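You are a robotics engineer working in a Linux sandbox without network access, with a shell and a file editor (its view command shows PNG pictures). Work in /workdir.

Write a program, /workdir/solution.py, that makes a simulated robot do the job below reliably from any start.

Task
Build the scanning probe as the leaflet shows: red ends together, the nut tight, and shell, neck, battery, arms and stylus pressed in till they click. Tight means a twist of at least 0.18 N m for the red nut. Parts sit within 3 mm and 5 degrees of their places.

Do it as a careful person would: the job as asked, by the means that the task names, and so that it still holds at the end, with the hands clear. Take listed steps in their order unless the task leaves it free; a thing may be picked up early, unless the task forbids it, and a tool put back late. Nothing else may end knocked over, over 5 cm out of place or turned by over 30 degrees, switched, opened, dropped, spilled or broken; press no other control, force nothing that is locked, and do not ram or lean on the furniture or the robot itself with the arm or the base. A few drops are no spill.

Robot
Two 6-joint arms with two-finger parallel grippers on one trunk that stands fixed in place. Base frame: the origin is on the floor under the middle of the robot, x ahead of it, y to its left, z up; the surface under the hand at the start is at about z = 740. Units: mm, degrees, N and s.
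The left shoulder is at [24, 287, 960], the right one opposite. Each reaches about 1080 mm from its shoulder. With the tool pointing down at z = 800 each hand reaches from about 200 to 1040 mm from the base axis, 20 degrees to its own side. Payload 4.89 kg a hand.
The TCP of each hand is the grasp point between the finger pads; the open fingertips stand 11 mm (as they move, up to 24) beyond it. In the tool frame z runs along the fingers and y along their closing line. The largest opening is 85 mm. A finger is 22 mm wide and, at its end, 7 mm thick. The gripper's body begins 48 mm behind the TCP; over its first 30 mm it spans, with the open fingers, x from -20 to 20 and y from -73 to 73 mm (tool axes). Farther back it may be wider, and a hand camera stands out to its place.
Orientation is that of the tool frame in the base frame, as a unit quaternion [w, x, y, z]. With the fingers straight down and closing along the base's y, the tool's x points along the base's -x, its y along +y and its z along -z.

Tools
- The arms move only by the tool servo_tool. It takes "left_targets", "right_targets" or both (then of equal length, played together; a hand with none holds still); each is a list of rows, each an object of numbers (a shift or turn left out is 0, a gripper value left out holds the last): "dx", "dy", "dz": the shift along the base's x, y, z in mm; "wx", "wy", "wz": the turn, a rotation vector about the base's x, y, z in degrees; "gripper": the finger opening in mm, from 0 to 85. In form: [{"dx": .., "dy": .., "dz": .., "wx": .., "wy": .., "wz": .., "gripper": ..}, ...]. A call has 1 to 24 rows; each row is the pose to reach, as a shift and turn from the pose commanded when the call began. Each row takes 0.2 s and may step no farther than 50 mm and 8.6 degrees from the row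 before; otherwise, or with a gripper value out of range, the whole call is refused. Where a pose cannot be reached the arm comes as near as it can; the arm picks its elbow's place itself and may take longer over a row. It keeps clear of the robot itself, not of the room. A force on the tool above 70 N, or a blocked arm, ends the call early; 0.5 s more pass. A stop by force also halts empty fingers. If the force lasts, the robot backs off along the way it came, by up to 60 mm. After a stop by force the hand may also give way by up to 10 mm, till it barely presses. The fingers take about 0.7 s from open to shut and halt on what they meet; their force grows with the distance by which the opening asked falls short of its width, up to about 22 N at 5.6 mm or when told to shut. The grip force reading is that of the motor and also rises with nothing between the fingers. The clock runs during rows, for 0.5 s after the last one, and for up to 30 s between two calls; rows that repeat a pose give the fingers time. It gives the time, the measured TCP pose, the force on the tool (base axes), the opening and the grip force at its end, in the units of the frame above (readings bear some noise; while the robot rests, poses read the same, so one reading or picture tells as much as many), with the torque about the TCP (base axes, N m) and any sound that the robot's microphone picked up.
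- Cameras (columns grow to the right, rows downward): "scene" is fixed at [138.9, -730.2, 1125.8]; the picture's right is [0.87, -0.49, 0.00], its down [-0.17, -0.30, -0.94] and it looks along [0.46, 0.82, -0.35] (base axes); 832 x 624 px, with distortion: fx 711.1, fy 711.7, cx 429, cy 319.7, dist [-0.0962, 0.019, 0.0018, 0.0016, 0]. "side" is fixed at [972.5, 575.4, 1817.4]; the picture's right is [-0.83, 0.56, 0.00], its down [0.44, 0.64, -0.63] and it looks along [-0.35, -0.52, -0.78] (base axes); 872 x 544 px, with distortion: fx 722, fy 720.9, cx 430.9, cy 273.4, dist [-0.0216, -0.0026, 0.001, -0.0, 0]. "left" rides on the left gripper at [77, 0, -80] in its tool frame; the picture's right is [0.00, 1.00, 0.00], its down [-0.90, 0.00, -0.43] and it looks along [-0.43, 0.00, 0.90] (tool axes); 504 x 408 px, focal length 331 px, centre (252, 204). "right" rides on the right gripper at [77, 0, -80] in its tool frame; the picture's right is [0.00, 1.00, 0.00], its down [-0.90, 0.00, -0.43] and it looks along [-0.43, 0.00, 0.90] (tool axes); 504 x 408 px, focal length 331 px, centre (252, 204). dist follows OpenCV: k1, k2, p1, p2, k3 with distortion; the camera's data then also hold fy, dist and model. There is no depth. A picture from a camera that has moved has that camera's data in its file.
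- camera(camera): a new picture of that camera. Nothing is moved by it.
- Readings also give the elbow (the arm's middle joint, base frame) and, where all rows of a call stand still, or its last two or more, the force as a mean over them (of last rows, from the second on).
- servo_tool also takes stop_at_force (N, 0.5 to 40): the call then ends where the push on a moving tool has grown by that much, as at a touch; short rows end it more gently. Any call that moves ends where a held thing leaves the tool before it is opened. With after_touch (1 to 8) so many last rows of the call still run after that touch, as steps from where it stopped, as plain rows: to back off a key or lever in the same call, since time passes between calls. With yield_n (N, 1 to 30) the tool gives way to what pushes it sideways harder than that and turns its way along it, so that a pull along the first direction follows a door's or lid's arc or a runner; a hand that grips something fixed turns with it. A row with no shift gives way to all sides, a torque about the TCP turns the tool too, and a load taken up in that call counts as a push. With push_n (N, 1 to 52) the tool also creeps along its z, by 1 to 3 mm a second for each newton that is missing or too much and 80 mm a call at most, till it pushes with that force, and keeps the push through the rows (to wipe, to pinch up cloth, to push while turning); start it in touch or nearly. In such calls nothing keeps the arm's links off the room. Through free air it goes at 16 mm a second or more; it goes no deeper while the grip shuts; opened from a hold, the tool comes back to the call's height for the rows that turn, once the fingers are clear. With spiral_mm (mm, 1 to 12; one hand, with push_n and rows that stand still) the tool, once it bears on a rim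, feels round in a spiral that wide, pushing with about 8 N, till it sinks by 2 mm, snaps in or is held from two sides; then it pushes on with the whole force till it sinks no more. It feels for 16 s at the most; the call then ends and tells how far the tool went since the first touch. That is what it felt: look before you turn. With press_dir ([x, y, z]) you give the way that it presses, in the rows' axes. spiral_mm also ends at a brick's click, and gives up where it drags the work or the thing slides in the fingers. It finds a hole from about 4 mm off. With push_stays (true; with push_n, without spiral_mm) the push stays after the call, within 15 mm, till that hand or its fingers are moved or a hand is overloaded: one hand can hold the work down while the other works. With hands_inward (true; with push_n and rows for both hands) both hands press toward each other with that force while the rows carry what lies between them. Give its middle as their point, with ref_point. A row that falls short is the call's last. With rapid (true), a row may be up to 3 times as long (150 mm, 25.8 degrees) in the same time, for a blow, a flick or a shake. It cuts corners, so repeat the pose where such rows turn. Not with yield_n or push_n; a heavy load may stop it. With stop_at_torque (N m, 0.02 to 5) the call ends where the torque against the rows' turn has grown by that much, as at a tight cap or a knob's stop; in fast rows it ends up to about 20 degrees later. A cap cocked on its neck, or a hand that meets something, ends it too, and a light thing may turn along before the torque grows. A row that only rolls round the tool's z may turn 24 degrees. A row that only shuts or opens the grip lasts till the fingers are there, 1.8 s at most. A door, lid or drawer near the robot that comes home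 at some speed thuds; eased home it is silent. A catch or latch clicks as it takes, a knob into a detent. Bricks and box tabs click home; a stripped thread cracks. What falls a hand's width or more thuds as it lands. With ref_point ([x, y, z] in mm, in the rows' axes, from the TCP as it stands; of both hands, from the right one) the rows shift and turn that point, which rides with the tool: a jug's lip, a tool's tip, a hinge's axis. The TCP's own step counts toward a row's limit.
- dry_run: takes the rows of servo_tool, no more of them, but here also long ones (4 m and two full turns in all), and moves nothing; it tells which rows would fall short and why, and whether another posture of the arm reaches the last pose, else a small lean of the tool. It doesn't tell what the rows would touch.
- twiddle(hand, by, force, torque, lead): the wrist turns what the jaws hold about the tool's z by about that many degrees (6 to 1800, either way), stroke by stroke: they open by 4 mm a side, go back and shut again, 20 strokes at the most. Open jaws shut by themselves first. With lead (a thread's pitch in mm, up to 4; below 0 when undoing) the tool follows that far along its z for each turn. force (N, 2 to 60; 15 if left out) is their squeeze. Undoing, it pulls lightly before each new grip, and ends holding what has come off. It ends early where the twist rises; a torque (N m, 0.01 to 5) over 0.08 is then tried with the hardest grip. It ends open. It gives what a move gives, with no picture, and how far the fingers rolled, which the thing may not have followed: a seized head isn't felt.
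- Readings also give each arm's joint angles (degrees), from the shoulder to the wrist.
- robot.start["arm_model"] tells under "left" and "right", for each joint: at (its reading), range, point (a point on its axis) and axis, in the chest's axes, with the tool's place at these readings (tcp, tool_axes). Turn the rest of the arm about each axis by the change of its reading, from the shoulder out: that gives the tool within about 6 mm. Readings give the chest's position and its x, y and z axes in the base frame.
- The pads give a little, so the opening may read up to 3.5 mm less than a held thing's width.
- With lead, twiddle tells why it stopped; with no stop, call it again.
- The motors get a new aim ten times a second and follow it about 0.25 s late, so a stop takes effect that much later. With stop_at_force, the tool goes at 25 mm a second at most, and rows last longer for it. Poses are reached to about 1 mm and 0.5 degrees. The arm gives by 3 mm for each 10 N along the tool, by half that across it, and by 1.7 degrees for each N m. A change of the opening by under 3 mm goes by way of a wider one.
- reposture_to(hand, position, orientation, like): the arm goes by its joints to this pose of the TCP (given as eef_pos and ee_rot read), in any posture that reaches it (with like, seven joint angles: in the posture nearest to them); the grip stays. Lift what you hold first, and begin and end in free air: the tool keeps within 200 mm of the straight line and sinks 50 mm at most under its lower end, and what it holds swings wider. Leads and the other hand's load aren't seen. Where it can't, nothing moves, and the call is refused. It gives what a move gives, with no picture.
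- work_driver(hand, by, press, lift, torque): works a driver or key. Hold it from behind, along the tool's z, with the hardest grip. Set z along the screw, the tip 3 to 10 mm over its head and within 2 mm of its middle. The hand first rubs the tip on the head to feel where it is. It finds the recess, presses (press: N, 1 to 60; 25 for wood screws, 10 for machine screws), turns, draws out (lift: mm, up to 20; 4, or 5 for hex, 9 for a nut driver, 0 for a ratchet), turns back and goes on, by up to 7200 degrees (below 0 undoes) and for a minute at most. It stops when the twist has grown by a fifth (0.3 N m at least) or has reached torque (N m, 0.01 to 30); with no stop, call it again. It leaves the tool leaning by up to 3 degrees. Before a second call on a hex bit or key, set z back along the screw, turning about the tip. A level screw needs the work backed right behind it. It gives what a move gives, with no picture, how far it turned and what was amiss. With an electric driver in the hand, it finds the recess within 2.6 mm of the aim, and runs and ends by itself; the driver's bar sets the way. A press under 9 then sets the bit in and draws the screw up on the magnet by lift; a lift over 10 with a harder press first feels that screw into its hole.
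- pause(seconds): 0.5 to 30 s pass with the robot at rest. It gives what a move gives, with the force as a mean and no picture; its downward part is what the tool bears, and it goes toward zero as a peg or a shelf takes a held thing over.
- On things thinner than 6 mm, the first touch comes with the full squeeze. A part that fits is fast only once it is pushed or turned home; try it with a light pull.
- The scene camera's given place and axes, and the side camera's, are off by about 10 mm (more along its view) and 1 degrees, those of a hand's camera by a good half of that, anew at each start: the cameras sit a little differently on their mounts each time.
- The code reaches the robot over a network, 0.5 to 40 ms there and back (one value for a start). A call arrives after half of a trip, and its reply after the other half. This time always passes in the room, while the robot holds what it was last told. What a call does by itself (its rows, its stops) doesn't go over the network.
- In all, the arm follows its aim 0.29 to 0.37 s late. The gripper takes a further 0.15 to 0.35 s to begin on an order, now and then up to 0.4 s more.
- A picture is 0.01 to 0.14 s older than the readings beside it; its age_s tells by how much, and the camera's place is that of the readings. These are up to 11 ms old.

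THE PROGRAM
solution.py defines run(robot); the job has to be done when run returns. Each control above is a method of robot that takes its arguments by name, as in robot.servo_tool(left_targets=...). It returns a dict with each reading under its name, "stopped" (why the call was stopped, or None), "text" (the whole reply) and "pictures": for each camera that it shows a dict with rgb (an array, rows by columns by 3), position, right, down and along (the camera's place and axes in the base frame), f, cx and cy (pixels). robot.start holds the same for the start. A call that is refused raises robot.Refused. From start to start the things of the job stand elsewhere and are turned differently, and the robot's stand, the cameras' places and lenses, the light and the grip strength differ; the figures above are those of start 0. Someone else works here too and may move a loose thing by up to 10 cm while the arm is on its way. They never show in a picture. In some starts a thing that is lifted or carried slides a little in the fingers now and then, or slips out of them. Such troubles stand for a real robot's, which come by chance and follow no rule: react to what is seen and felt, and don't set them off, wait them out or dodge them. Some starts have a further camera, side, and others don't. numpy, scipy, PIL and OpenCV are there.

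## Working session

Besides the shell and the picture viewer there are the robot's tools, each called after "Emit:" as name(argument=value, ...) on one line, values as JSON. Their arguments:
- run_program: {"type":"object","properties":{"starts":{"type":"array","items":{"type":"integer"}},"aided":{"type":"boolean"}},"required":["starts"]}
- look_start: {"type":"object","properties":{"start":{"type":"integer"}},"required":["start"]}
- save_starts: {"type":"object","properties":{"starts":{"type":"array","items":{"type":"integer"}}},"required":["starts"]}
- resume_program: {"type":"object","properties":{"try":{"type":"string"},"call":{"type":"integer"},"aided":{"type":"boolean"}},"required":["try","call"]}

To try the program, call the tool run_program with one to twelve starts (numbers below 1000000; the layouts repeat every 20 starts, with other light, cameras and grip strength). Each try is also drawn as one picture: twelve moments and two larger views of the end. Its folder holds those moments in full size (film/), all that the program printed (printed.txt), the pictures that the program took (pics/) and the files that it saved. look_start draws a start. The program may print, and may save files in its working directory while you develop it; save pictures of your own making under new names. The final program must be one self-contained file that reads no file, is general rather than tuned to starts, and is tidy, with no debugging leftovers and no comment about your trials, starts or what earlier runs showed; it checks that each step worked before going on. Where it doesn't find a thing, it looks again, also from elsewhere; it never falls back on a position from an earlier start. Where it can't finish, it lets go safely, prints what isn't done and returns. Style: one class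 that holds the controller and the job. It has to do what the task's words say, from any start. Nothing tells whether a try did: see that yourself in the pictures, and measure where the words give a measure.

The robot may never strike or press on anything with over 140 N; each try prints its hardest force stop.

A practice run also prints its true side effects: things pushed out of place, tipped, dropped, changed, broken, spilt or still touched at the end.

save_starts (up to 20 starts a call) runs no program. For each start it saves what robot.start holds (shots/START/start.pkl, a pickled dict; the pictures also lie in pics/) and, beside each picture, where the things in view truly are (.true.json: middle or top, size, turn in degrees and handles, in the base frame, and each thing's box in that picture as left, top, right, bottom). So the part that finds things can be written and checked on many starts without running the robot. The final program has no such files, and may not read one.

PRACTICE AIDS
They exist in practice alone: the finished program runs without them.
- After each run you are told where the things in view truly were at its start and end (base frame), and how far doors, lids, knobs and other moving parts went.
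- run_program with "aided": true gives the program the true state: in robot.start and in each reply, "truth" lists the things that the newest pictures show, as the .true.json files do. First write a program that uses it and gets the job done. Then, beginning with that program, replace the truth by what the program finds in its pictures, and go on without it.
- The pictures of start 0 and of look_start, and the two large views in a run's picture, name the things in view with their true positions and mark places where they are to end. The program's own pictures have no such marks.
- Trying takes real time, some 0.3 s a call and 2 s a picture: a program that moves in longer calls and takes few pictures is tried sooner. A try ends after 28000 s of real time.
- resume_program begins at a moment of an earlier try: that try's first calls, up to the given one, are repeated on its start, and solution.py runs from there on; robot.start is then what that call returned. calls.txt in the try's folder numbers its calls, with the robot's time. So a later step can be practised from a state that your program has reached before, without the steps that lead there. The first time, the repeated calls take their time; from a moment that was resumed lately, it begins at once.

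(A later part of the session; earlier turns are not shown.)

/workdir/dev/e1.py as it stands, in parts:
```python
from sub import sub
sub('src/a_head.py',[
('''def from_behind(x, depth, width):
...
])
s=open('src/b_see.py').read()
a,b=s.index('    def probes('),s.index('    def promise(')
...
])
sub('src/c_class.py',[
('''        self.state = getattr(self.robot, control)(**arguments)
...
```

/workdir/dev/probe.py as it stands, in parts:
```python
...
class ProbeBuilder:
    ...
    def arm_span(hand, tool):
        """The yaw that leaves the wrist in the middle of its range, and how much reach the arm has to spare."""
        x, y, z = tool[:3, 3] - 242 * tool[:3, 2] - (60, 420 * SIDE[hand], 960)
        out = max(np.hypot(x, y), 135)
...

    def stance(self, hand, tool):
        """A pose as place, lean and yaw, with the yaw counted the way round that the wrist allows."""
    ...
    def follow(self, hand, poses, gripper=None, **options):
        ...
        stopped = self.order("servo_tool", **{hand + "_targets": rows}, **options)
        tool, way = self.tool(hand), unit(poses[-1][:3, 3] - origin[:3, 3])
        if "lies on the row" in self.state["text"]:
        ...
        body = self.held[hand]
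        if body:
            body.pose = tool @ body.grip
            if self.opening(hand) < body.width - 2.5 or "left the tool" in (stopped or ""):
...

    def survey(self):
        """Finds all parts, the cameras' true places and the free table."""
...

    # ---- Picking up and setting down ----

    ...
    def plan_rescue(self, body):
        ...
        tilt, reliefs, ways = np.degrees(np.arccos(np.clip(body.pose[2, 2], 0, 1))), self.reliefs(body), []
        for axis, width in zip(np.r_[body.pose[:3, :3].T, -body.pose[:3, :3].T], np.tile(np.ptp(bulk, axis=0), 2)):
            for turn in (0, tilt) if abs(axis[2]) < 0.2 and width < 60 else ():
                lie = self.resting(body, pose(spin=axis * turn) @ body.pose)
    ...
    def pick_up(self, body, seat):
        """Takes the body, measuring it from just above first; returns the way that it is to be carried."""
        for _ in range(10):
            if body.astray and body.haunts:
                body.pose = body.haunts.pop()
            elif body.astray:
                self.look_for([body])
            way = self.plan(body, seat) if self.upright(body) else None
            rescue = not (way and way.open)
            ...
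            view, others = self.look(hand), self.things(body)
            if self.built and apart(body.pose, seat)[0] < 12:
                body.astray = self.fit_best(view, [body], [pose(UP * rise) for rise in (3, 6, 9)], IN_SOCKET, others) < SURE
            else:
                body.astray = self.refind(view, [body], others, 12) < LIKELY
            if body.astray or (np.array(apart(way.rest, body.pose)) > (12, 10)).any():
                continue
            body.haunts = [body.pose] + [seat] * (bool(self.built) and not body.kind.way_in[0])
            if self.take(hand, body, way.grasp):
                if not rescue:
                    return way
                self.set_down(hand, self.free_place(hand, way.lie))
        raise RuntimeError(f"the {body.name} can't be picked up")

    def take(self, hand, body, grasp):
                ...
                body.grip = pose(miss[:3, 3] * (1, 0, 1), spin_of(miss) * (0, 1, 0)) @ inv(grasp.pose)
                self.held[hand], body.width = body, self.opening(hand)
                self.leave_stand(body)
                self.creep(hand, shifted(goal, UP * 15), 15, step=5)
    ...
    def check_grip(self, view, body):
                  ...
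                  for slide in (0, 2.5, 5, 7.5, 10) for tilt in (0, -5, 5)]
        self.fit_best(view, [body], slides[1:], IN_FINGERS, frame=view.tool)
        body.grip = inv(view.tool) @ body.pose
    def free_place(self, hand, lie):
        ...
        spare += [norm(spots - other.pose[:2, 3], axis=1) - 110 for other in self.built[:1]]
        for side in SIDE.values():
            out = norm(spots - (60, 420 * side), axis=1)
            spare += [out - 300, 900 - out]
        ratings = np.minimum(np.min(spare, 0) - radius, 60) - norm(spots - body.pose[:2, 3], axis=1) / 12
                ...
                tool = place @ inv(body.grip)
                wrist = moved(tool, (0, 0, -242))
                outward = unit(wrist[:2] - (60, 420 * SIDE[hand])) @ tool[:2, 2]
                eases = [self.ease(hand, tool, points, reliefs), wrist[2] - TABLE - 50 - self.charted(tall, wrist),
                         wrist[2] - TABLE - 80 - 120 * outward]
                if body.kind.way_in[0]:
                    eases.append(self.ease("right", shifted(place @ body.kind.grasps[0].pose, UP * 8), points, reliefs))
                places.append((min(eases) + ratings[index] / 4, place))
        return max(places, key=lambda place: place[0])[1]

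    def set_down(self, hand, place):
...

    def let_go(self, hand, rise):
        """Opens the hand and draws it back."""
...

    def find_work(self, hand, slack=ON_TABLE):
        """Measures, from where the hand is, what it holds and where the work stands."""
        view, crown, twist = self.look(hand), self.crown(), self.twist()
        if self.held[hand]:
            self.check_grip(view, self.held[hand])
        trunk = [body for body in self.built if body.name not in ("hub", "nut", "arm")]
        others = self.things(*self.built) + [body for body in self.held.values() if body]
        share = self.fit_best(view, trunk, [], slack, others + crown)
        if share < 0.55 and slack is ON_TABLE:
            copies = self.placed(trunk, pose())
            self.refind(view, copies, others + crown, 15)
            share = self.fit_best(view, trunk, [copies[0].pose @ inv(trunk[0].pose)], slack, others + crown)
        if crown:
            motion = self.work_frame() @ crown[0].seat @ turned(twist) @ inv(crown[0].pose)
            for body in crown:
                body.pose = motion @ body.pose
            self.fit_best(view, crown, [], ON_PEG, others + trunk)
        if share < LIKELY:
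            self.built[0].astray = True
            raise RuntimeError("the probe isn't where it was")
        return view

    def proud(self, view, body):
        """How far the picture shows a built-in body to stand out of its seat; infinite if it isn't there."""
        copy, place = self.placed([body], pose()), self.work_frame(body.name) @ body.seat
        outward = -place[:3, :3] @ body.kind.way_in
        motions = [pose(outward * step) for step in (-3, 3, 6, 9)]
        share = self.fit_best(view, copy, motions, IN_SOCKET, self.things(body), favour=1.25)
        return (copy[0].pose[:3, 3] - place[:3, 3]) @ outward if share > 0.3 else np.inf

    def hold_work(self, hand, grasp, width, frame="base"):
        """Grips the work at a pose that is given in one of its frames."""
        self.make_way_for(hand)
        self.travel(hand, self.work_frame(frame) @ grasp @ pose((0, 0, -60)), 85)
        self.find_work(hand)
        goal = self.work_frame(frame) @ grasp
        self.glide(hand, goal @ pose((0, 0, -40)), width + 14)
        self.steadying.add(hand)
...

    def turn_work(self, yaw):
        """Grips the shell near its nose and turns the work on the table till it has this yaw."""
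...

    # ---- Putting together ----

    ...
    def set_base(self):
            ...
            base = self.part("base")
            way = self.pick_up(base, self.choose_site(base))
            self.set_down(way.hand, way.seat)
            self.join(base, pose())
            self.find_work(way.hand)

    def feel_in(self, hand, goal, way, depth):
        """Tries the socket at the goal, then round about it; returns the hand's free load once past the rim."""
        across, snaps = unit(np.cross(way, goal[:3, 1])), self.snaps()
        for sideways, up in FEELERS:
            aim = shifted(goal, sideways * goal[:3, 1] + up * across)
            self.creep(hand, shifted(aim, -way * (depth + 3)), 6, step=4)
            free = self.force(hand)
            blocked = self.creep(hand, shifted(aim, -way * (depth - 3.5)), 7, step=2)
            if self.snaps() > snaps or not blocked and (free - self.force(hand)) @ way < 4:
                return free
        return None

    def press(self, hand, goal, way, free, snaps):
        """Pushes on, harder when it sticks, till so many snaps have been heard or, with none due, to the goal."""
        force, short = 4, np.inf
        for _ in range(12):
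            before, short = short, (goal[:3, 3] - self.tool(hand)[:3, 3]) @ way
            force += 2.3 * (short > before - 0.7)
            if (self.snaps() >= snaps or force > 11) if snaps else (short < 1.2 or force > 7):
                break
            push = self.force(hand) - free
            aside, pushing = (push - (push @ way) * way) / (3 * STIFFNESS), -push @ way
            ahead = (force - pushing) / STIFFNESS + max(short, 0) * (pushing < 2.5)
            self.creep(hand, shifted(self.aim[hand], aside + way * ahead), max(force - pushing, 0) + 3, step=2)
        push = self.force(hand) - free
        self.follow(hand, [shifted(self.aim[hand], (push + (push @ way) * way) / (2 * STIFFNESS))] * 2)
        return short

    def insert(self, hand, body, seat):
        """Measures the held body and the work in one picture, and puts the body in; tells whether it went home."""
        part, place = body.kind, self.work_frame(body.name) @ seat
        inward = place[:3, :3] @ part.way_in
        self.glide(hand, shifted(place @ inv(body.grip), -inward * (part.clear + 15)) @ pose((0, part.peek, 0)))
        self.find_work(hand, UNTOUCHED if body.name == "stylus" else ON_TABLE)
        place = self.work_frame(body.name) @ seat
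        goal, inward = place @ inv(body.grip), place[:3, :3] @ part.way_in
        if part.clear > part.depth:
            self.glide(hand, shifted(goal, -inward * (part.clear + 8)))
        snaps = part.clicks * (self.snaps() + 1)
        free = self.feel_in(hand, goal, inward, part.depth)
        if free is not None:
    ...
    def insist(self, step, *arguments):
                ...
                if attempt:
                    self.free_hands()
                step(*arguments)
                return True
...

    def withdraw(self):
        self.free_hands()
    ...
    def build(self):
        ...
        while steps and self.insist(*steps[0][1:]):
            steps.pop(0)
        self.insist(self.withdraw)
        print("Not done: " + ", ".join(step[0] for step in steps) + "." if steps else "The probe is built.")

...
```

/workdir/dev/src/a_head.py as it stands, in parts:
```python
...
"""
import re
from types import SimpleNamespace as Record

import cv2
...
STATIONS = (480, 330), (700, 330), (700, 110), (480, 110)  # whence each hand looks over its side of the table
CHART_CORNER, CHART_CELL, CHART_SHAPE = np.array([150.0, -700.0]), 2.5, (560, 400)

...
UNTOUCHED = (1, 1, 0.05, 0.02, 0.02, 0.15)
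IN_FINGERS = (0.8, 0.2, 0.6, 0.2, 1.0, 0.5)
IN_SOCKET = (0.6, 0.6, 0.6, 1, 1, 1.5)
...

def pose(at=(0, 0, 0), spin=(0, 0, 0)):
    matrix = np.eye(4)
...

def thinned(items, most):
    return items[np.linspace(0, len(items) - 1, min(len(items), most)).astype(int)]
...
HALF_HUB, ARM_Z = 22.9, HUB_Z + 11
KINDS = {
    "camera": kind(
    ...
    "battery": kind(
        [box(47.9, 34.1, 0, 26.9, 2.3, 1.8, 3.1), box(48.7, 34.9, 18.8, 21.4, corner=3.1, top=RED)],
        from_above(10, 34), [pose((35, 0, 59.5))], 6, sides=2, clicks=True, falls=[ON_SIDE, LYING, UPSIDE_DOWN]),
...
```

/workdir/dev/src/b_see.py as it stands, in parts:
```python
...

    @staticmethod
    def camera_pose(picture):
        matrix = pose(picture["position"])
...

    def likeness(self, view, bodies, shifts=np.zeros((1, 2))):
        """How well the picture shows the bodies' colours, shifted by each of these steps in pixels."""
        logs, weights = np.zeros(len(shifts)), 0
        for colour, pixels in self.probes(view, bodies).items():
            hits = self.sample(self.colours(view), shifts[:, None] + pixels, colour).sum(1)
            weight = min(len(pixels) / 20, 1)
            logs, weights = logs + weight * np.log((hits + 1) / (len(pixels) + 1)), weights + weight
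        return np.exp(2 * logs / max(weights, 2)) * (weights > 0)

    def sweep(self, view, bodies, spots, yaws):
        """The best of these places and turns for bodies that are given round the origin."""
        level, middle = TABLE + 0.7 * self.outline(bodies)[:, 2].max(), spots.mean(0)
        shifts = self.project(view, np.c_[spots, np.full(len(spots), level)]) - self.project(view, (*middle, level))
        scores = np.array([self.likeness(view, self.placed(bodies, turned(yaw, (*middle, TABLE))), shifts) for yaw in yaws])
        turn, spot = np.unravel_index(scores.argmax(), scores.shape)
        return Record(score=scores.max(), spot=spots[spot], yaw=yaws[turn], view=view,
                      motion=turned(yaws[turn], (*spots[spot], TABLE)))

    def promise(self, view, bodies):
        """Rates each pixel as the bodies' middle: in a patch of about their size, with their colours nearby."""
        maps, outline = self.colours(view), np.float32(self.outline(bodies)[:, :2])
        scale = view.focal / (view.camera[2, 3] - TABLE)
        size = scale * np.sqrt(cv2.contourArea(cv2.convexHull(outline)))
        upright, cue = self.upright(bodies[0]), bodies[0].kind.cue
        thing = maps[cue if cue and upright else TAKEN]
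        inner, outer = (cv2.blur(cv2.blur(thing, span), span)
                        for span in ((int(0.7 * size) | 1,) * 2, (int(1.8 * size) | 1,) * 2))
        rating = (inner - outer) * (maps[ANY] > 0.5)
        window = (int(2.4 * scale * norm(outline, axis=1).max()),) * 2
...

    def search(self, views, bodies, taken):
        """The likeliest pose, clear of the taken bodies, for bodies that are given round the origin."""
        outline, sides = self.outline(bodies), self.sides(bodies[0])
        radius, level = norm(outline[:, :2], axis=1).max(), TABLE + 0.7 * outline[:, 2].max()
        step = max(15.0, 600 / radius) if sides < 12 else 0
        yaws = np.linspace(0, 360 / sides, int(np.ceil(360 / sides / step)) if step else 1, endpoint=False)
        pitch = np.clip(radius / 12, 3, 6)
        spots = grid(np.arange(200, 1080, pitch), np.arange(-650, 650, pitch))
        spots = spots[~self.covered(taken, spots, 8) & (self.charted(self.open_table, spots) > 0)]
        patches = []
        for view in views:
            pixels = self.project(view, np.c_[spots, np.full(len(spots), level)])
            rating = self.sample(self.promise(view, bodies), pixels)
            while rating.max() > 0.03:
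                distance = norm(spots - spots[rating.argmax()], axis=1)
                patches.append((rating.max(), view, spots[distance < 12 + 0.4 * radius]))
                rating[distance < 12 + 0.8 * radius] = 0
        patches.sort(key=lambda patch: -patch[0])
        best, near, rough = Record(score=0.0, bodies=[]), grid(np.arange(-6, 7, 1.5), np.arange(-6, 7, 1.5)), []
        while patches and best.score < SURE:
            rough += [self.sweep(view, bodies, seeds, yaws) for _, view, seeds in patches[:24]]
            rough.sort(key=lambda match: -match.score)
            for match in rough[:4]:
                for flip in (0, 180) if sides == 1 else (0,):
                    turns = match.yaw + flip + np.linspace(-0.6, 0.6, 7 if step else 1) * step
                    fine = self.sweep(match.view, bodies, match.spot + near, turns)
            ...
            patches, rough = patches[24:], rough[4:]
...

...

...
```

```bash
cd /workdir/dev; cat > e2.py <<'E'
from sub import sub
def cut(path,start,end,new):
    s=open(path).read(); a=s.index(start); b=s.index(end,a) if end else len(s); open(path,'w').write(s[:a]+new+s[b:])
sub('src/a_head.py',[('corner=3.1, top=RED)','corner=3.1, top=ANY)'),
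('IN_FINGERS = ','PERCHED = (5, 5, 3, 6, 6, 5)\nIN_FINGERS = '),
('CHART_CORNER, CHART_CELL','SHOULDERS = {hand: np.array([60, 420 * side, 960]) for hand, side in SIDE.items()}\nCHART_CORNER, CHART_CELL')])
sub('src/c_class.py',[('''    def snaps(self):
        return self.sounds.count("snap")''','''    def catches(self):
        """How many catches have been heard to take, less those heard to let go."""
        return self.sounds.count("snap") - self.sounds.count("pop")''')])
# ---- see
cut('src/b_see.py','    def likeness(','    def promise(','''    def likeness(self, view, bodies, shifts=np.zeros((1, 2))):
        """How well the picture shows the bodies' colours, shifted by each of these steps in pixels."""
        logs, weights = np.zeros(len(shifts)), 0
        for colour, pixels in self.probes(view, bodies).items():
            hits = self.sample(self.colours(view), shifts[:, None] + pixels, colour).sum(1)
            weight = min(len(pixels) / 20, 1)
            logs, weights = logs + weight * np.log((hits + 1) / (len(pixels) + 1)), weights + weight
        return np.exp(2 * logs / max(weights, 2)) * (weights > 0)

    def sweep(self, views, bodies, spots, yaws):
        """The best of these places and turns for bodies that are given round the origin."""
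        points = np.c_[spots, np.full(len(spots), TABLE + self.outline(bodies)[:, 2].max() - 8)]
        middle, scores = points.mean(0), np.ones((len(yaws), len(spots)))
        for view in views:
            shifts = self.project(view, points) - self.project(view, middle)
            scores *= [self.likeness(view, self.placed(bodies, turned(yaw, (*middle[:2], TABLE))), shifts) for yaw in yaws]
        turn, spot = np.unravel_index(scores.argmax(), scores.shape)
        return Record(score=scores.max() ** (1 / len(views)), spot=spots[spot], yaw=yaws[turn], views=views, bodies=bodies)

    def refine(self, rough, turn, others):
        """Narrows down a sweep's match, turned by so much more; rates it by its colours and its edges."""
        turns = rough.yaw + turn + (np.arange(-9, 10, 3) if self.sides(rough.bodies[0]) < 12 else np.zeros(1))
        fine = self.sweep(rough.views, rough.bodies, rough.spot + square(6, 1.5), turns)
        found = self.placed(rough.bodies, turned(fine.yaw, (*fine.spot, TABLE)))
        share = self.fit(rough.views, found, self.slack(found[0]), others=others, reaches=(4, 2))
        return Record(score=fine.score * share, bodies=found, views=rough.views)

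''')
cut('src/b_see.py','    def search(','    @staticmethod\n    def body(','''    def search(self, views, bodies, taken):
        """The likeliest pose, clear of the taken bodies, for bodies that are given round the origin."""
        outline, sides = self.outline(bodies), self.sides(bodies[0])
        radius, level = norm(outline[:, :2], axis=1).max(), TABLE + 0.7 * outline[:, 2].max()
        yaws = np.arange(0, 360 / sides, 30 if sides == 12 else np.clip(600 / radius, 15, 22.5))
        pitch = np.clip(radius / 12, 3, 6)
        spots = grid(np.arange(200, 1080, pitch), np.arange(-650, 650, pitch))
        spots = spots[~self.covered(taken, spots, 8) & (self.charted(self.open_table, spots) > 0)]
        patches = []
        for view in views:
            pixels = self.project(view, np.c_[spots, np.full(len(spots), level)])
            rating = self.sample(self.promise(view, bodies), pixels)
            while rating.max() > 0.03:
                distance = norm(spots - spots[rating.argmax()], axis=1)
                patches.append((rating.max(), view, spots[distance < 12 + 0.4 * radius]))
                rating[distance < 12 + 0.8 * radius] = 0
        patches.sort(key=lambda patch: -patch[0])
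        best, rough = Record(score=0.0, bodies=[]), []
        while patches and best.score < SURE:
            rough += [self.sweep([view], bodies, seeds, yaws) for _, view, seeds in patches[:24]]
            rough.sort(key=score, reverse=True)
            flips = (0, 180) if sides == 1 else (0,)
            best = max([best] + [self.refine(match, flip, taken) for match in rough[:4] for flip in flips], key=score)
            patches, rough = patches[24:], rough[4:]
        return best

    def make_out(self, views, body, spot, others):
        """How the body lies near this spot, on the table or on one of the others, as pictures from all sides show."""
        for view in views:
            self.discount(view, others)
        perches = np.arange(0, min(self.charted(self.relief(others, 30), spot), 90) + 1, 7)
        rough = []
        for lie in self.lies(body):
            yaws = np.arange(0, 360 / self.sides(lie), 15 if self.sides(lie) < 12 else 30)
            matches = [self.sweep(views, self.placed([lie], pose(UP * perch)), spot + square(45, 3), yaws)
                       for perch in perches]
            rough += sorted(matches, key=score)[-2:] + matches[:1] * (len(matches) > 2)
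        matches = [self.refine(match, turn, others) for match in rough if match.score > 0.5 * max(map(score, rough))
                   for turn in range(0, 360 // self.sides(match.bodies[0]), 90)]
        for match in sorted(matches, key=score)[-3:]:
            askew = self.placed(match.bodies, pose())
            share = self.fit(views, askew, PERCHED, others=others, reaches=(8, 5, 3, 2))
            likeness = np.prod([self.likeness(view, askew) for view in views]) ** (1 / len(views))
            matches.append(Record(score=0.8 * share * likeness, bodies=askew))
        return max(matches, key=score)

    def refind(self, view, bodies, others, span):
        """Moves the bodies, as one, to where the picture shows them within span; returns how well it does."""
        sides, here = self.sides(bodies[0]), pose((*self.middle(bodies), TABLE))
        near = self.sweep([view], self.placed(bodies, inv(here)), here[:2, 3] + square(span, max(1.5, span / 16)),
                          range(-8, 9, 4) if sides < 12 else [0])
        turns = range(0, 90, 10) if (bodies[0].name, sides) == ("neck", 4) else {0, near.yaw}
        motions = [turned(turn, (*near.spot, TABLE)) @ inv(here) for turn in turns]
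        return self.fit_best([view], bodies, motions, self.slack(bodies[0]), others, here, 1) * np.sqrt(near.score)

''')
sub('src/b_see.py',[
('''    @staticmethod
    def paint(''','''    def discount(self, view, bodies):
        """Lets known bodies pass for bare table in the picture."""
        for body in bodies:
            for solid in body.solids + body.stand:
                corners = moved(body.pose, solid.corners)
                if moved(inv(view.camera), corners)[:, 2].min() > 20:
                    self.paint(self.colours(view)[BARE], self.project(view, corners), 1)

    @staticmethod
    def paint('''),
('astray=False, haunts=[])','astray=False, haunts=[], way=None)'),
('''    @staticmethod
    def resting(''','''    def slack(self, body):
        return ON_TABLE if self.sides(body) < 12 else UNTURNED

    def lies(self, body):
        """The body round the origin, in each way that it can come to rest."""
        return [self.body(body.name, self.resting(body, pose(spin=spin))) for spin in [(0, 0, 0)] + body.kind.falls]

    @staticmethod
    def resting('''),
('def fit_best(self, view, bodies','def fit_best(self, views, bodies'),('self.fit([view], found, slack, frame, others)','self.fit(views, found, slack, frame, others)'),
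])
sub('src/a_head.py',[('''def thinned(''','''def square(span, step):
    """Offsets on a square grid."""
    steps = np.arange(-span, span + 0.1, step)
    return grid(steps, steps)


def score(match):
    return match.score


def thinned(''')])
# ---- move
cut('src/d_move.py','        x, y, z = tool[:3, 3] - 242','    def stance(','''        wrist = moved(tool, (0, 0, -242))
        x, y, z = wrist - SHOULDERS[hand]
        out = max(np.hypot(x, y), 135)
        middle = np.degrees(np.arctan2(y, x) + SIDE[hand] * np.arcsin(134 / out))
        link = 100 * unit(np.array([-tool[2, 2], turned(middle)[:, 0] @ tool[:, 2]]))
        ahead, up = (np.sqrt(out ** 2 - 134 ** 2), z) - link
        return middle, min(816 - np.hypot(ahead, up), out - 230, wrist[2] - link[1] - TABLE - 80, wrist[0] - 190)

''')
cut('src/d_move.py','        tool, way = self.tool(hand), unit(','        if body:\n            body.pose = tool','''        tool, body = self.tool(hand), self.held[hand]
        if stopped or "out of reach" in self.state["text"] or apart(tool, poses[-1])[0] > 12:
            self.aim = {side: self.tool(side) for side in SIDE}
        else:
            self.aim[hand] = poses[-1]
''')
# ---- job
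cut('src/e_job.py','    def survey(','    # ---- Picking up','''    def look_about(self, hand, spot, turns=(120, 0, -120)):
        """Close pictures of a spot from three sides."""
        self.release_work()
        self.make_way_for(hand)
        over = pointing((*spot, TABLE + max(145, 45 + self.charted(self.relief(self.things(), 110), spot))), 0)
        views = []
        for turn in turns:
            self.travel(hand, pointing(over[:3, 3], turn + self.arm_span(hand, over)[0]), 85)
            views.append(self.look(hand))
        return views

    @staticmethod
    def hands_for(spot):
        """Both hands, first the one on the spot's side."""
        return sorted(SIDE, key=lambda hand: -SIDE[hand] * spot[1])

    def survey(self):
        """Finds all parts, the cameras' true places and the free table."""
        views, groups, self.loose = [], [], []
        for hand in SIDE:
            views += self.look_round(hand, STATIONS)
            self.learn_tint(hand, views[-4:])
        for name, part in KINDS.items():
            pattern = [self.body(name, rest, on_stand=True) for rest in part.rests]
            match = self.search(views, pattern, self.loose)
            for hand in SIDE:
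                if match.score < LIKELY:
                    views += self.look_round(hand, FURTHER_STATIONS)
                    match = self.search(views[-4:], pattern, self.loose)
            if match.score < LIKELY:
                raise RuntimeError(f"the {name} can't be found")
            self.loose += match.bodies
            groups.append(match)
        self.chart_table(views)
        for hand in ("right", "left"):
            self.calibrate(hand, views)
        self.fixtures = np.zeros_like(self.fixtures)
        for view in views:
            view.colours = None
        for match in groups:
            self.refind(match.views[0], match.bodies, self.things(*match.bodies), 18)
        self.chart_table(views)

    def calibrate(self, hand, views):
        """Looks at a cluster of parts from three sides to find where the hand's camera truly sits."""
        spots = grid(np.arange(420, 700, 20), np.arange(0, 300, 20) * SIDE[hand])
        middles = np.array([body.pose[:2, 3] for body in self.loose if body.kind.sides < 12 and not body.stand])
        spot = spots[np.exp(-(norm(spots[:, None] - middles, axis=2) / 80) ** 2).sum(1).argmax()]
        views = [view for view in views if view.hand == hand] + self.look_about(hand, spot, (80, 0, -80))
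        near = [body for body in self.loose if norm(body.pose[:2, 3] - spot) < 170 and body.name != "neck"]
        marks = self.placed(near, pose())
        for span in (36, 12, 5):
            traces = []
            for view in views:
                for body, mark in zip(near, marks):
                    copy, others = self.placed([mark], pose()), self.things(body)
                    if len(self.trace(view, mark, others).points) > 30 and self.refind(view, copy, others, span) > SURE:
                        traces += self.measure([view], copy, others, 2)
                        traces[-1].body = mark
            if not traces:
                raise RuntimeError(f"the {hand} camera shows none of the parts")
            self.adjust_mount(hand, traces)

    def sightings(self, spot, patterns, others):
        """Looks from high over the spot, then all over the table; yields the best match of each look."""
        hands, station = self.hands_for(spot), (np.clip(spot[0], 400, 720), np.clip(abs(spot[1]), 0, 440))
        self.release_work()
        for hand, stations in [(hands[0], [station])] + list(product(hands, (STATIONS, FURTHER_STATIONS))):
            views = self.look_round(hand, stations)
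            yield max((self.search(views, pattern, others) for pattern in patterns), key=score)

    def look_for(self, body):
        """Finds a part that has fallen or been moved, and makes out how it lies."""
        self.leave_stand(body)
        others, haunts, body.haunts = self.things(body), [self.middle([body])] + body.haunts, []
        for sighting in self.sightings(haunts[0], [[lie] for lie in self.lies(body)], others):
            for spot in ([self.middle(sighting.bodies)] if sighting.score > 0.6 * LIKELY else []) + haunts:
                hand = self.hands_for(spot)[0]
                if self.arm_span(hand, pointing((*spot, TABLE + 150), 0))[1] > 0:
                    match = self.make_out(self.look_about(hand, spot), body, spot, others)
                    if match.score > LIKELY:
                        body.pose, body.astray = match.bodies[0].pose, False
                        return
            haunts = []
        raise RuntimeError(f"the {body.name} can't be found")

    def look_for_work(self):
        base = self.built[0]
        pattern = self.placed(self.built, inv(turned(yaw_of(base.pose), base.pose[:3, 3])))
        for sighting in self.sightings(base.pose[:2, 3], [pattern], self.things(*self.built)):
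            if sighting.score > LIKELY:
                for body, found in zip(self.built, sighting.bodies):
                    body.pose, body.astray = found.pose, False
                return
        raise RuntimeError("the probe can't be found")

''')
sub('src/a_head.py',[('import re\n','import re\nfrom itertools import product\n'),
('SHOULDERS =','FURTHER_STATIONS = (380, 20), (380, 460), (600, 220), (780, 220)\nSHOULDERS =')])
sub('src/e_job.py',[
('''        for axis, width in zip(np.r_[body.pose[:3, :3].T, -body.pose[:3, :3].T], np.tile(np.ptp(bulk, axis=0), 2)):
            for turn in (0, tilt) if abs(axis[2]) < 0.2 and width < 60 else ():''',
'''        extents = np.ptp(self.outline([self.body(body.name, pose())]), axis=0)
        for index, sign in product(range(3), (1, -1)):
            axis, width = sign * body.pose[:3, index], np.ptp(bulk[:, index])
            for turn in (0, tilt) if abs(axis[2]) < 0.3 and extents[index] < min(width + 9, 60) else ():'''),
('''            if body.astray and body.haunts:
                body.pose = body.haunts.pop()
            elif body.astray:
                self.look_for([body])
''','''            if body.astray:
                self.look_for(body)
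'''),
('''            if self.built and apart(body.pose, seat)[0] < 12:
                body.astray = self.fit_best(view, [body], [pose(UP * rise) for rise in (3, 6, 9)], IN_SOCKET, others) < SURE
            else:
                body.astray = self.refind(view, [body], others, 12) < LIKELY
''','''            self.discount(view, others)
            body.astray = self.refind(view, [body], others, 12) < LIKELY
'''),
('''            body.haunts = [body.pose] + [seat] * (bool(self.built) and not body.kind.way_in[0])
''','''            body.haunts = [self.middle([body]), seat[:2, 3]]
'''),
('''                if not rescue:
                    return way
''','''                if not rescue:
                    body.way = way
                    return
'''),
('''"""Takes the body, measuring it from just above first; returns the way that it is to be carried."""''','''"""Takes the body, measuring it from just above first, and notes the way that it is to be carried."""'''),
('self.fit_best(view, [body], slides[1:]','self.fit_best([view], [body], slides[1:]'),
('''        for side in SIDE.values():
            out = norm(spots - (60, 420 * side), axis=1)
            spare += [out - 300, 900 - out]''','''        for shoulder in SHOULDERS.values():
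            out = norm(spots - shoulder[:2], axis=1)
            spare += [out - 300, 900 - out]'''),
('''        for side in SIDE.values():
            out = norm(spots - (60, 420 * side), axis=1)
            spare += [out - 380, 850 - out]''','''        for shoulder in SHOULDERS.values():
            out = norm(spots - shoulder[:2], axis=1)
            spare += [out - 380, 850 - out]'''),
('''                outward = unit(wrist[:2] - (60, 420 * SIDE[hand])) @ tool[:2, 2]
                eases = [self.ease(hand, tool, points, reliefs), wrist[2] - TABLE - 50 - self.charted(tall, wrist),
                         wrist[2] - TABLE - 80 - 120 * outward]
''','''                eases = [self.ease(hand, tool, points, reliefs), wrist[2] - TABLE - 70 - self.charted(tall, wrist)]
'''),
('''                places.append((min(eases) + ratings[index] / 4, place))''','''                places.append((min(eases) + ratings[index] / 4 + 50 * (min(eases) > 0), place))'''),
('''            way = self.pick_up(base, self.choose_site(base))
            self.set_down(way.hand, way.seat)
            self.join(base, pose())
            self.find_work(way.hand)''','''            if base not in self.held.values():
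                self.pick_up(base, self.choose_site(base))
            self.set_down(base.way.hand, base.way.seat)
            self.join(base, pose())
            self.find_work(base.way.hand)'''),
])
cut('src/e_job.py','    def find_work(','    def hold_work(','''    def find_work(self, hand, slack=ON_TABLE):
        """Measures, from where the hand is, what it holds and where the work stands."""
        view, crown, twist = self.look(hand), self.crown(), self.twist()
        if self.held[hand]:
            self.check_grip(view, self.held[hand])
        trunk = [body for body in self.built if body not in crown]
        others = self.things(*self.built) + [body for body in self.held.values() if body]
        share = self.fit_best([view], trunk, [], slack, others + crown)
        if share < 0.55 and slack is ON_TABLE:
            copies = self.placed(trunk, pose())
            self.refind(view, copies, others + crown, 15)
            share = self.fit_best([view], trunk, [copies[0].pose @ inv(trunk[0].pose)], slack, others + crown)
        if crown:
            motion = self.work_frame() @ crown[0].seat @ turned(twist) @ inv(crown[0].pose)
            for body in crown:
                body.pose = motion @ body.pose
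            self.fit_best([view], crown, [], ON_PEG, others + trunk)
        if share < LIKELY and not self.steadying:
            self.built[0].astray = True
            raise RuntimeError("the probe isn't where it was")
        return view

    def proud(self, view, body):
        """How far the picture shows a built-in body to stand out of its seat; infinite if it isn't there."""
        copy, place = self.placed([body], pose()), self.work_frame(body.name) @ body.seat
        outward = -place[:3, :3] @ body.kind.way_in
        motions = [pose(outward * step) for step in (-3, 3, 6, 9)]
        share = self.fit_best([view], copy, motions, IN_SOCKET, self.things(body), favour=1.25)
        return (copy[0].pose[:3, 3] - place[:3, 3]) @ outward if share > 0.3 else np.inf

    def sits(self, hand, body, within):
        """Tells whether the body is seen so near its seat, from where the hand is or else from close by."""
        if self.proud(self.find_work(hand), body) < within:
            return True
        return np.median([self.proud(view, body) for view in self.look_about(hand, self.middle([body]))]) < within

''')
cut('src/e_job.py','    def turn_work(','    # ---- Putting together','''    def hold_shell(self, turns=()):
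        """Grips the shell near its nose, with the hand that can best turn the work by these motions."""
        self.release_work()
        covered = sum(body.name == "arm" for body in self.built) == 4
        grasp = SHELL_FROM_THE_FRONT if covered else SHELL_FROM_ABOVE
        reliefs, points = self.reliefs(*self.built), underside(70)
        hand = max(SIDE, key=lambda hand: 3 * SIDE[hand] + min(
            self.ease(hand, self.work_frame() @ turn @ grasp, points, reliefs) for turn in (pose(), *turns)))
        self.hold_work(hand, grasp, 56)
        return hand

    def turn_work(self, yaw):
        """Turns the work on the table till it has this yaw."""
        for _ in range(4):
            turn = np.clip(wrapped(yaw - yaw_of(self.work_frame())), -100, 100)
            if abs(turn) < 15:
                return
            phases = np.linspace(0, np.pi, int(abs(turn) / 4.8) + 4)[1:]
            turns = [turned(turn * (1 - np.cos(phase)) / 2) for phase in phases]
            hand = self.hold_shell(turns)
            frame, start = self.work_frame(), self.aim[hand]
            self.follow(hand, [frame @ step @ inv(frame) @ start for step in turns])
            for body in self.built:
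                body.pose = self.aim[hand] @ inv(start) @ body.pose
            self.let_go(hand, 70)
            self.find_work(hand)
        raise RuntimeError("the probe can't be turned")

''')
cut('src/e_job.py','    def feel_in(','    def withdraw(','''    def feel_in(self, hand, goal, way, depth):
        """Tries the socket at the goal, then round about it; returns the hand's free load once past the rim."""
        across, catches = unit(np.cross(way, goal[:3, 1])), self.catches()
        for sideways, up in FEELERS:
            aim = shifted(goal, sideways * goal[:3, 1] + up * across)
            self.creep(hand, shifted(aim, -way * (depth + 3)), 6, step=4)
            free = self.force(hand)
            blocked = self.creep(hand, shifted(aim, -way * (depth - 3.5)), 6, step=2)
            if self.catches() > catches or not blocked and (free - self.force(hand)) @ way < 3:
                return free
        return None

    def press(self, hand, goal, way, free, catches=0):
        """Pushes on, harder when it sticks, till so many catches hold or, with none due, to the goal."""
        force = 4 if catches else 2
        short = np.inf
        for _ in range(12):
            before, short = short, (goal[:3, 3] - self.tool(hand)[:3, 3]) @ way
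            force += 2.3 * (short > before - 0.7)
            if (self.catches() >= catches or force > 11 or short < -3) if catches else (short < 1.2 or force > 7):
                break
            push = self.force(hand) - free
            aside, pushing = (push - (push @ way) * way) / (3 * STIFFNESS), -push @ way
            ahead = (force - pushing) / STIFFNESS + max(short, 0) * (pushing < 2.5)
            self.creep(hand, shifted(self.aim[hand], aside + way * ahead), max(force - pushing, 0) + 3, step=2)
        push = self.force(hand) - free
        self.follow(hand, [shifted(self.aim[hand], (push + (push @ way) * way) / (2 * STIFFNESS))] * 2)
        return short

    def press_anew(self, hand, goal, way, free, catches):
        """A catch that has let go takes again only after the part has been drawn back."""
        self.creep(hand, shifted(self.aim[hand], -way * 3.5), 7, step=2)
        return self.press(hand, goal, way, free, catches)

    def insert(self, hand, body, seat):
        """Measures the held body and the work in one picture, and puts the body in; tells whether it went home."""
        part, place = body.kind, self.work_frame(body.name) @ seat
        inward = place[:3, :3] @ part.way_in
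        self.glide(hand, shifted(place @ inv(body.grip), -inward * (part.clear + 15)) @ pose((0, part.peek, 0)))
        self.find_work(hand, UNTOUCHED if body.name == "stylus" else ON_TABLE)
        place = self.work_frame(body.name) @ seat
        goal, inward = place @ inv(body.grip), place[:3, :3] @ part.way_in
        if part.clear > part.depth:
            self.glide(hand, shifted(goal, -inward * (part.clear + 8)))
        snaps, catches = self.sounds.count("snap"), self.catches() + 1
        free = self.feel_in(hand, goal, inward, part.depth)
        if free is not None and part.clicks:
            short = self.press(hand, goal, inward, free, catches)
            if self.catches() < catches and short < 2.5:
                short = self.press_anew(hand, goal, inward, free, catches)
            if self.catches() >= catches or self.sounds.count("snap") > snaps and short < 2.5:
                return True
        elif free is not None:
            rise = (THREAD + 1) * (body.name == "nut")
            if self.press(hand, shifted(goal, -inward * rise), inward, free) + rise < part.depth - 2.5:
                return True
        self.creep(hand, shifted(goal, -inward * (part.clear + 15)), 12, step=5)
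        return False

    def install(self, name, seat):
        """Takes a part of this kind to its seat, puts it in and checks that it sits there."""
        if any(body.name == name and apart(body.seat, seat)[0] < 1 for body in self.built):
            return
        body, level = self.part(name), KINDS[name].way_in[0]
        if body not in self.held.values():
            if level:
                self.turn_work(90 - yaw_of(seat))
            if level and not body.astray:
                self.steady_hub()
            self.pick_up(body, self.work_frame(name) @ seat)
            body.seat = inv(self.work_frame(name)) @ body.way.seat
        if level:
            self.steady_hub()
        hand, lead = body.way.hand, pose(-body.kind.way_in * (body.kind.clear + 15 + 90 * level))
        self.travel(hand, self.work_frame(name) @ body.seat @ lead @ inv(body.grip) @ pose((0, body.kind.peek, 0)))
        if not any(self.insert(hand, body, body.seat) for _ in range(3)):
            self.put_aside(hand)
            raise RuntimeError(f"the {name} doesn't go home")
        self.let_go(hand, 60)
        self.join(body, body.seat)
        rise = THREAD * (name == "nut")
        body.pose = shifted(body.pose, UP * rise)
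        if not self.sits(hand, body, rise + 3.5):
            self.loose.append(self.built.pop())
            body.astray = True
            raise RuntimeError(f"the {name} doesn't sit in its place")

    def mend(self):
        """Presses the shell home again if a catch has been heard to let go."""
        due = sum(body.kind.clicks for body in self.built)
        if self.catches() < due:
            hand = self.hold_shell()
            if self.catches() < due:
                self.press_anew(hand, self.aim[hand], -UP, self.force(hand), due)
            self.let_go(hand, 70)
            self.find_work(hand)
        if self.catches() < due:
            raise RuntimeError("a catch has let go")

    def tighten_nut(self):
        """The right hand holds the shell while the left one runs the nut down and makes it tight."""
        nut = self.built[-1]
        self.turn_work(270)
        self.hold_work("right", SHELL_FROM_THE_FRONT, 56)
        top = pointing(nut.pose[:3, 3] + UP * (4.5 + finger_reach(27)), -20)
        self.travel("left", shifted(top, UP * 45), 41)
        self.creep("left", top, 6, step=5)
        self.steadying.add("left")
        for _ in range(5):
            stopped = self.order("twiddle", hand="left", by=1800, lead=PITCH, torque=0.26)
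            self.aim = {hand: self.tool(hand) for hand in SIDE}
            if stopped:
                break
        nut.pose = self.work_frame("nut") @ nut.seat
        self.release_work()
        if "rose to the torque" not in (stopped or "") or not self.sits("left", nut, 2):
            raise RuntimeError("the nut isn't tight")

    # ---- The job ----

    def recover(self, keep_hold):
        """Notes what has slipped, lets go of the work and finds that again if need be."""
        for hand, body in self.held.items():
            if body:
                self.held[hand] = None
                self.grip(hand, 0)
                if self.opening(hand) < 1.5:
                    body.astray = True
                    continue
                sound = abs(self.opening(hand) - body.width) < 1
                self.held[hand], body.width = body, self.opening(hand)
                if not (keep_hold and sound and body.way):
                    self.put_aside(hand)
        self.release_work()
        if self.built and self.built[0].astray:
            self.look_for_work()

    def insist(self, step, *arguments):
        """Carries out a step, and begins it anew after a mishap; tells whether it got done."""
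        for attempt in range(5):
            try:
                if attempt:
                    self.recover(keep_hold=attempt == 1)
                step(*arguments)
                return True
            except (RuntimeError, self.robot.Refused) as mishap:
                print(f"Mishap: {mishap}.")
        return False

''')
sub('src/e_job.py',[
('''    def let_go(self''','''    def put_aside(self, hand):
        body = self.held[hand]
        self.set_down(hand, self.free_place(hand, self.resting(body, body.pose)))

    def let_go(self'''),
('''        self.free_hands()
        for hand in ("right", "left"):''','''        self.recover(keep_hold=False)
        for hand in ("right", "left"):'''),
('''            steps.pop(0)
''','''            steps.pop(0)
            self.insist(self.mend)
'''),
('''                self.held[hand], body.width = body, self.opening(hand)
                self.leave_stand''','''                self.held[hand], body.width, body.way = body, self.opening(hand), None
                self.leave_stand'''),
])
sub('src/a_head.py',[('KINDS = {','SHELL_FROM_ABOVE, SHELL_FROM_THE_FRONT = pointing((50, 0, 64), 180), pointing((62, 0, 54), 180, -40)\nKINDS = {'),
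('from types import SimpleNamespace as Record\n',''),
('def pose(at=','''class Record:
    """A bundle of named values."""

    def __init__(self, **values):
        vars(self).update(values)


def pose(at=''')])
E
python3 e2.py; sh mk.sh; grep -n "snaps()\|free_hands\|\.view\b" probe.py | head -20
```

```text
639:        profile = np.mean([cv2.remap(trace.view.sharp, np.float32(line + aside * trace.along[:, None]), None,
659:        eye, world = self.eye(trace.view), moved(trace.body.pose, trace.points)
662:        by_seen = np.c_[trace.across, -slant] * trace.view.focal / seen[:, 2:]
666:        return ((self.project(trace.view, world) - trace.found) * trace.across).sum(1), by_body, by_camera
```

```bash
cd /workdir; ls; ls dev dev/src; wc -l dev/src/*.py dev/probe.py
```

```text
dev
pics
runs
shots
solution.py
start0
dev:
__pycache__
dims.pkl
e1.py
e2.py
eng.py
ex2.py
exlib.py
exp1.py
fit2.py
fit3.py
fit4.py
fit5.py
fitdims.py
k0.pkl
logged.py
mk.sh
mont.py
mont2.py
probe.py
show.py
src
src_v1
src_v2
sub.py
t_a.py
t_crop.py
t_find.py
t_find2.py
t_grip.py
t_moves.py
t_noise.py
t_nose.py
t_seat.py
t_site.py
t_z.py
truth.py
vis.py
wrapper.py

dev/src:
a_head.py
b_see.py
c_class.py
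d_move.py
e_job.py
f_run.py
   290 dev/src/a_head.py
   388 dev/src/b_see.py
    37 dev/src/c_class.py
   142 dev/src/d_move.py
   565 dev/src/e_job.py
     2 dev/src/f_run.py
  1431 dev/probe.py
  2855 total
```

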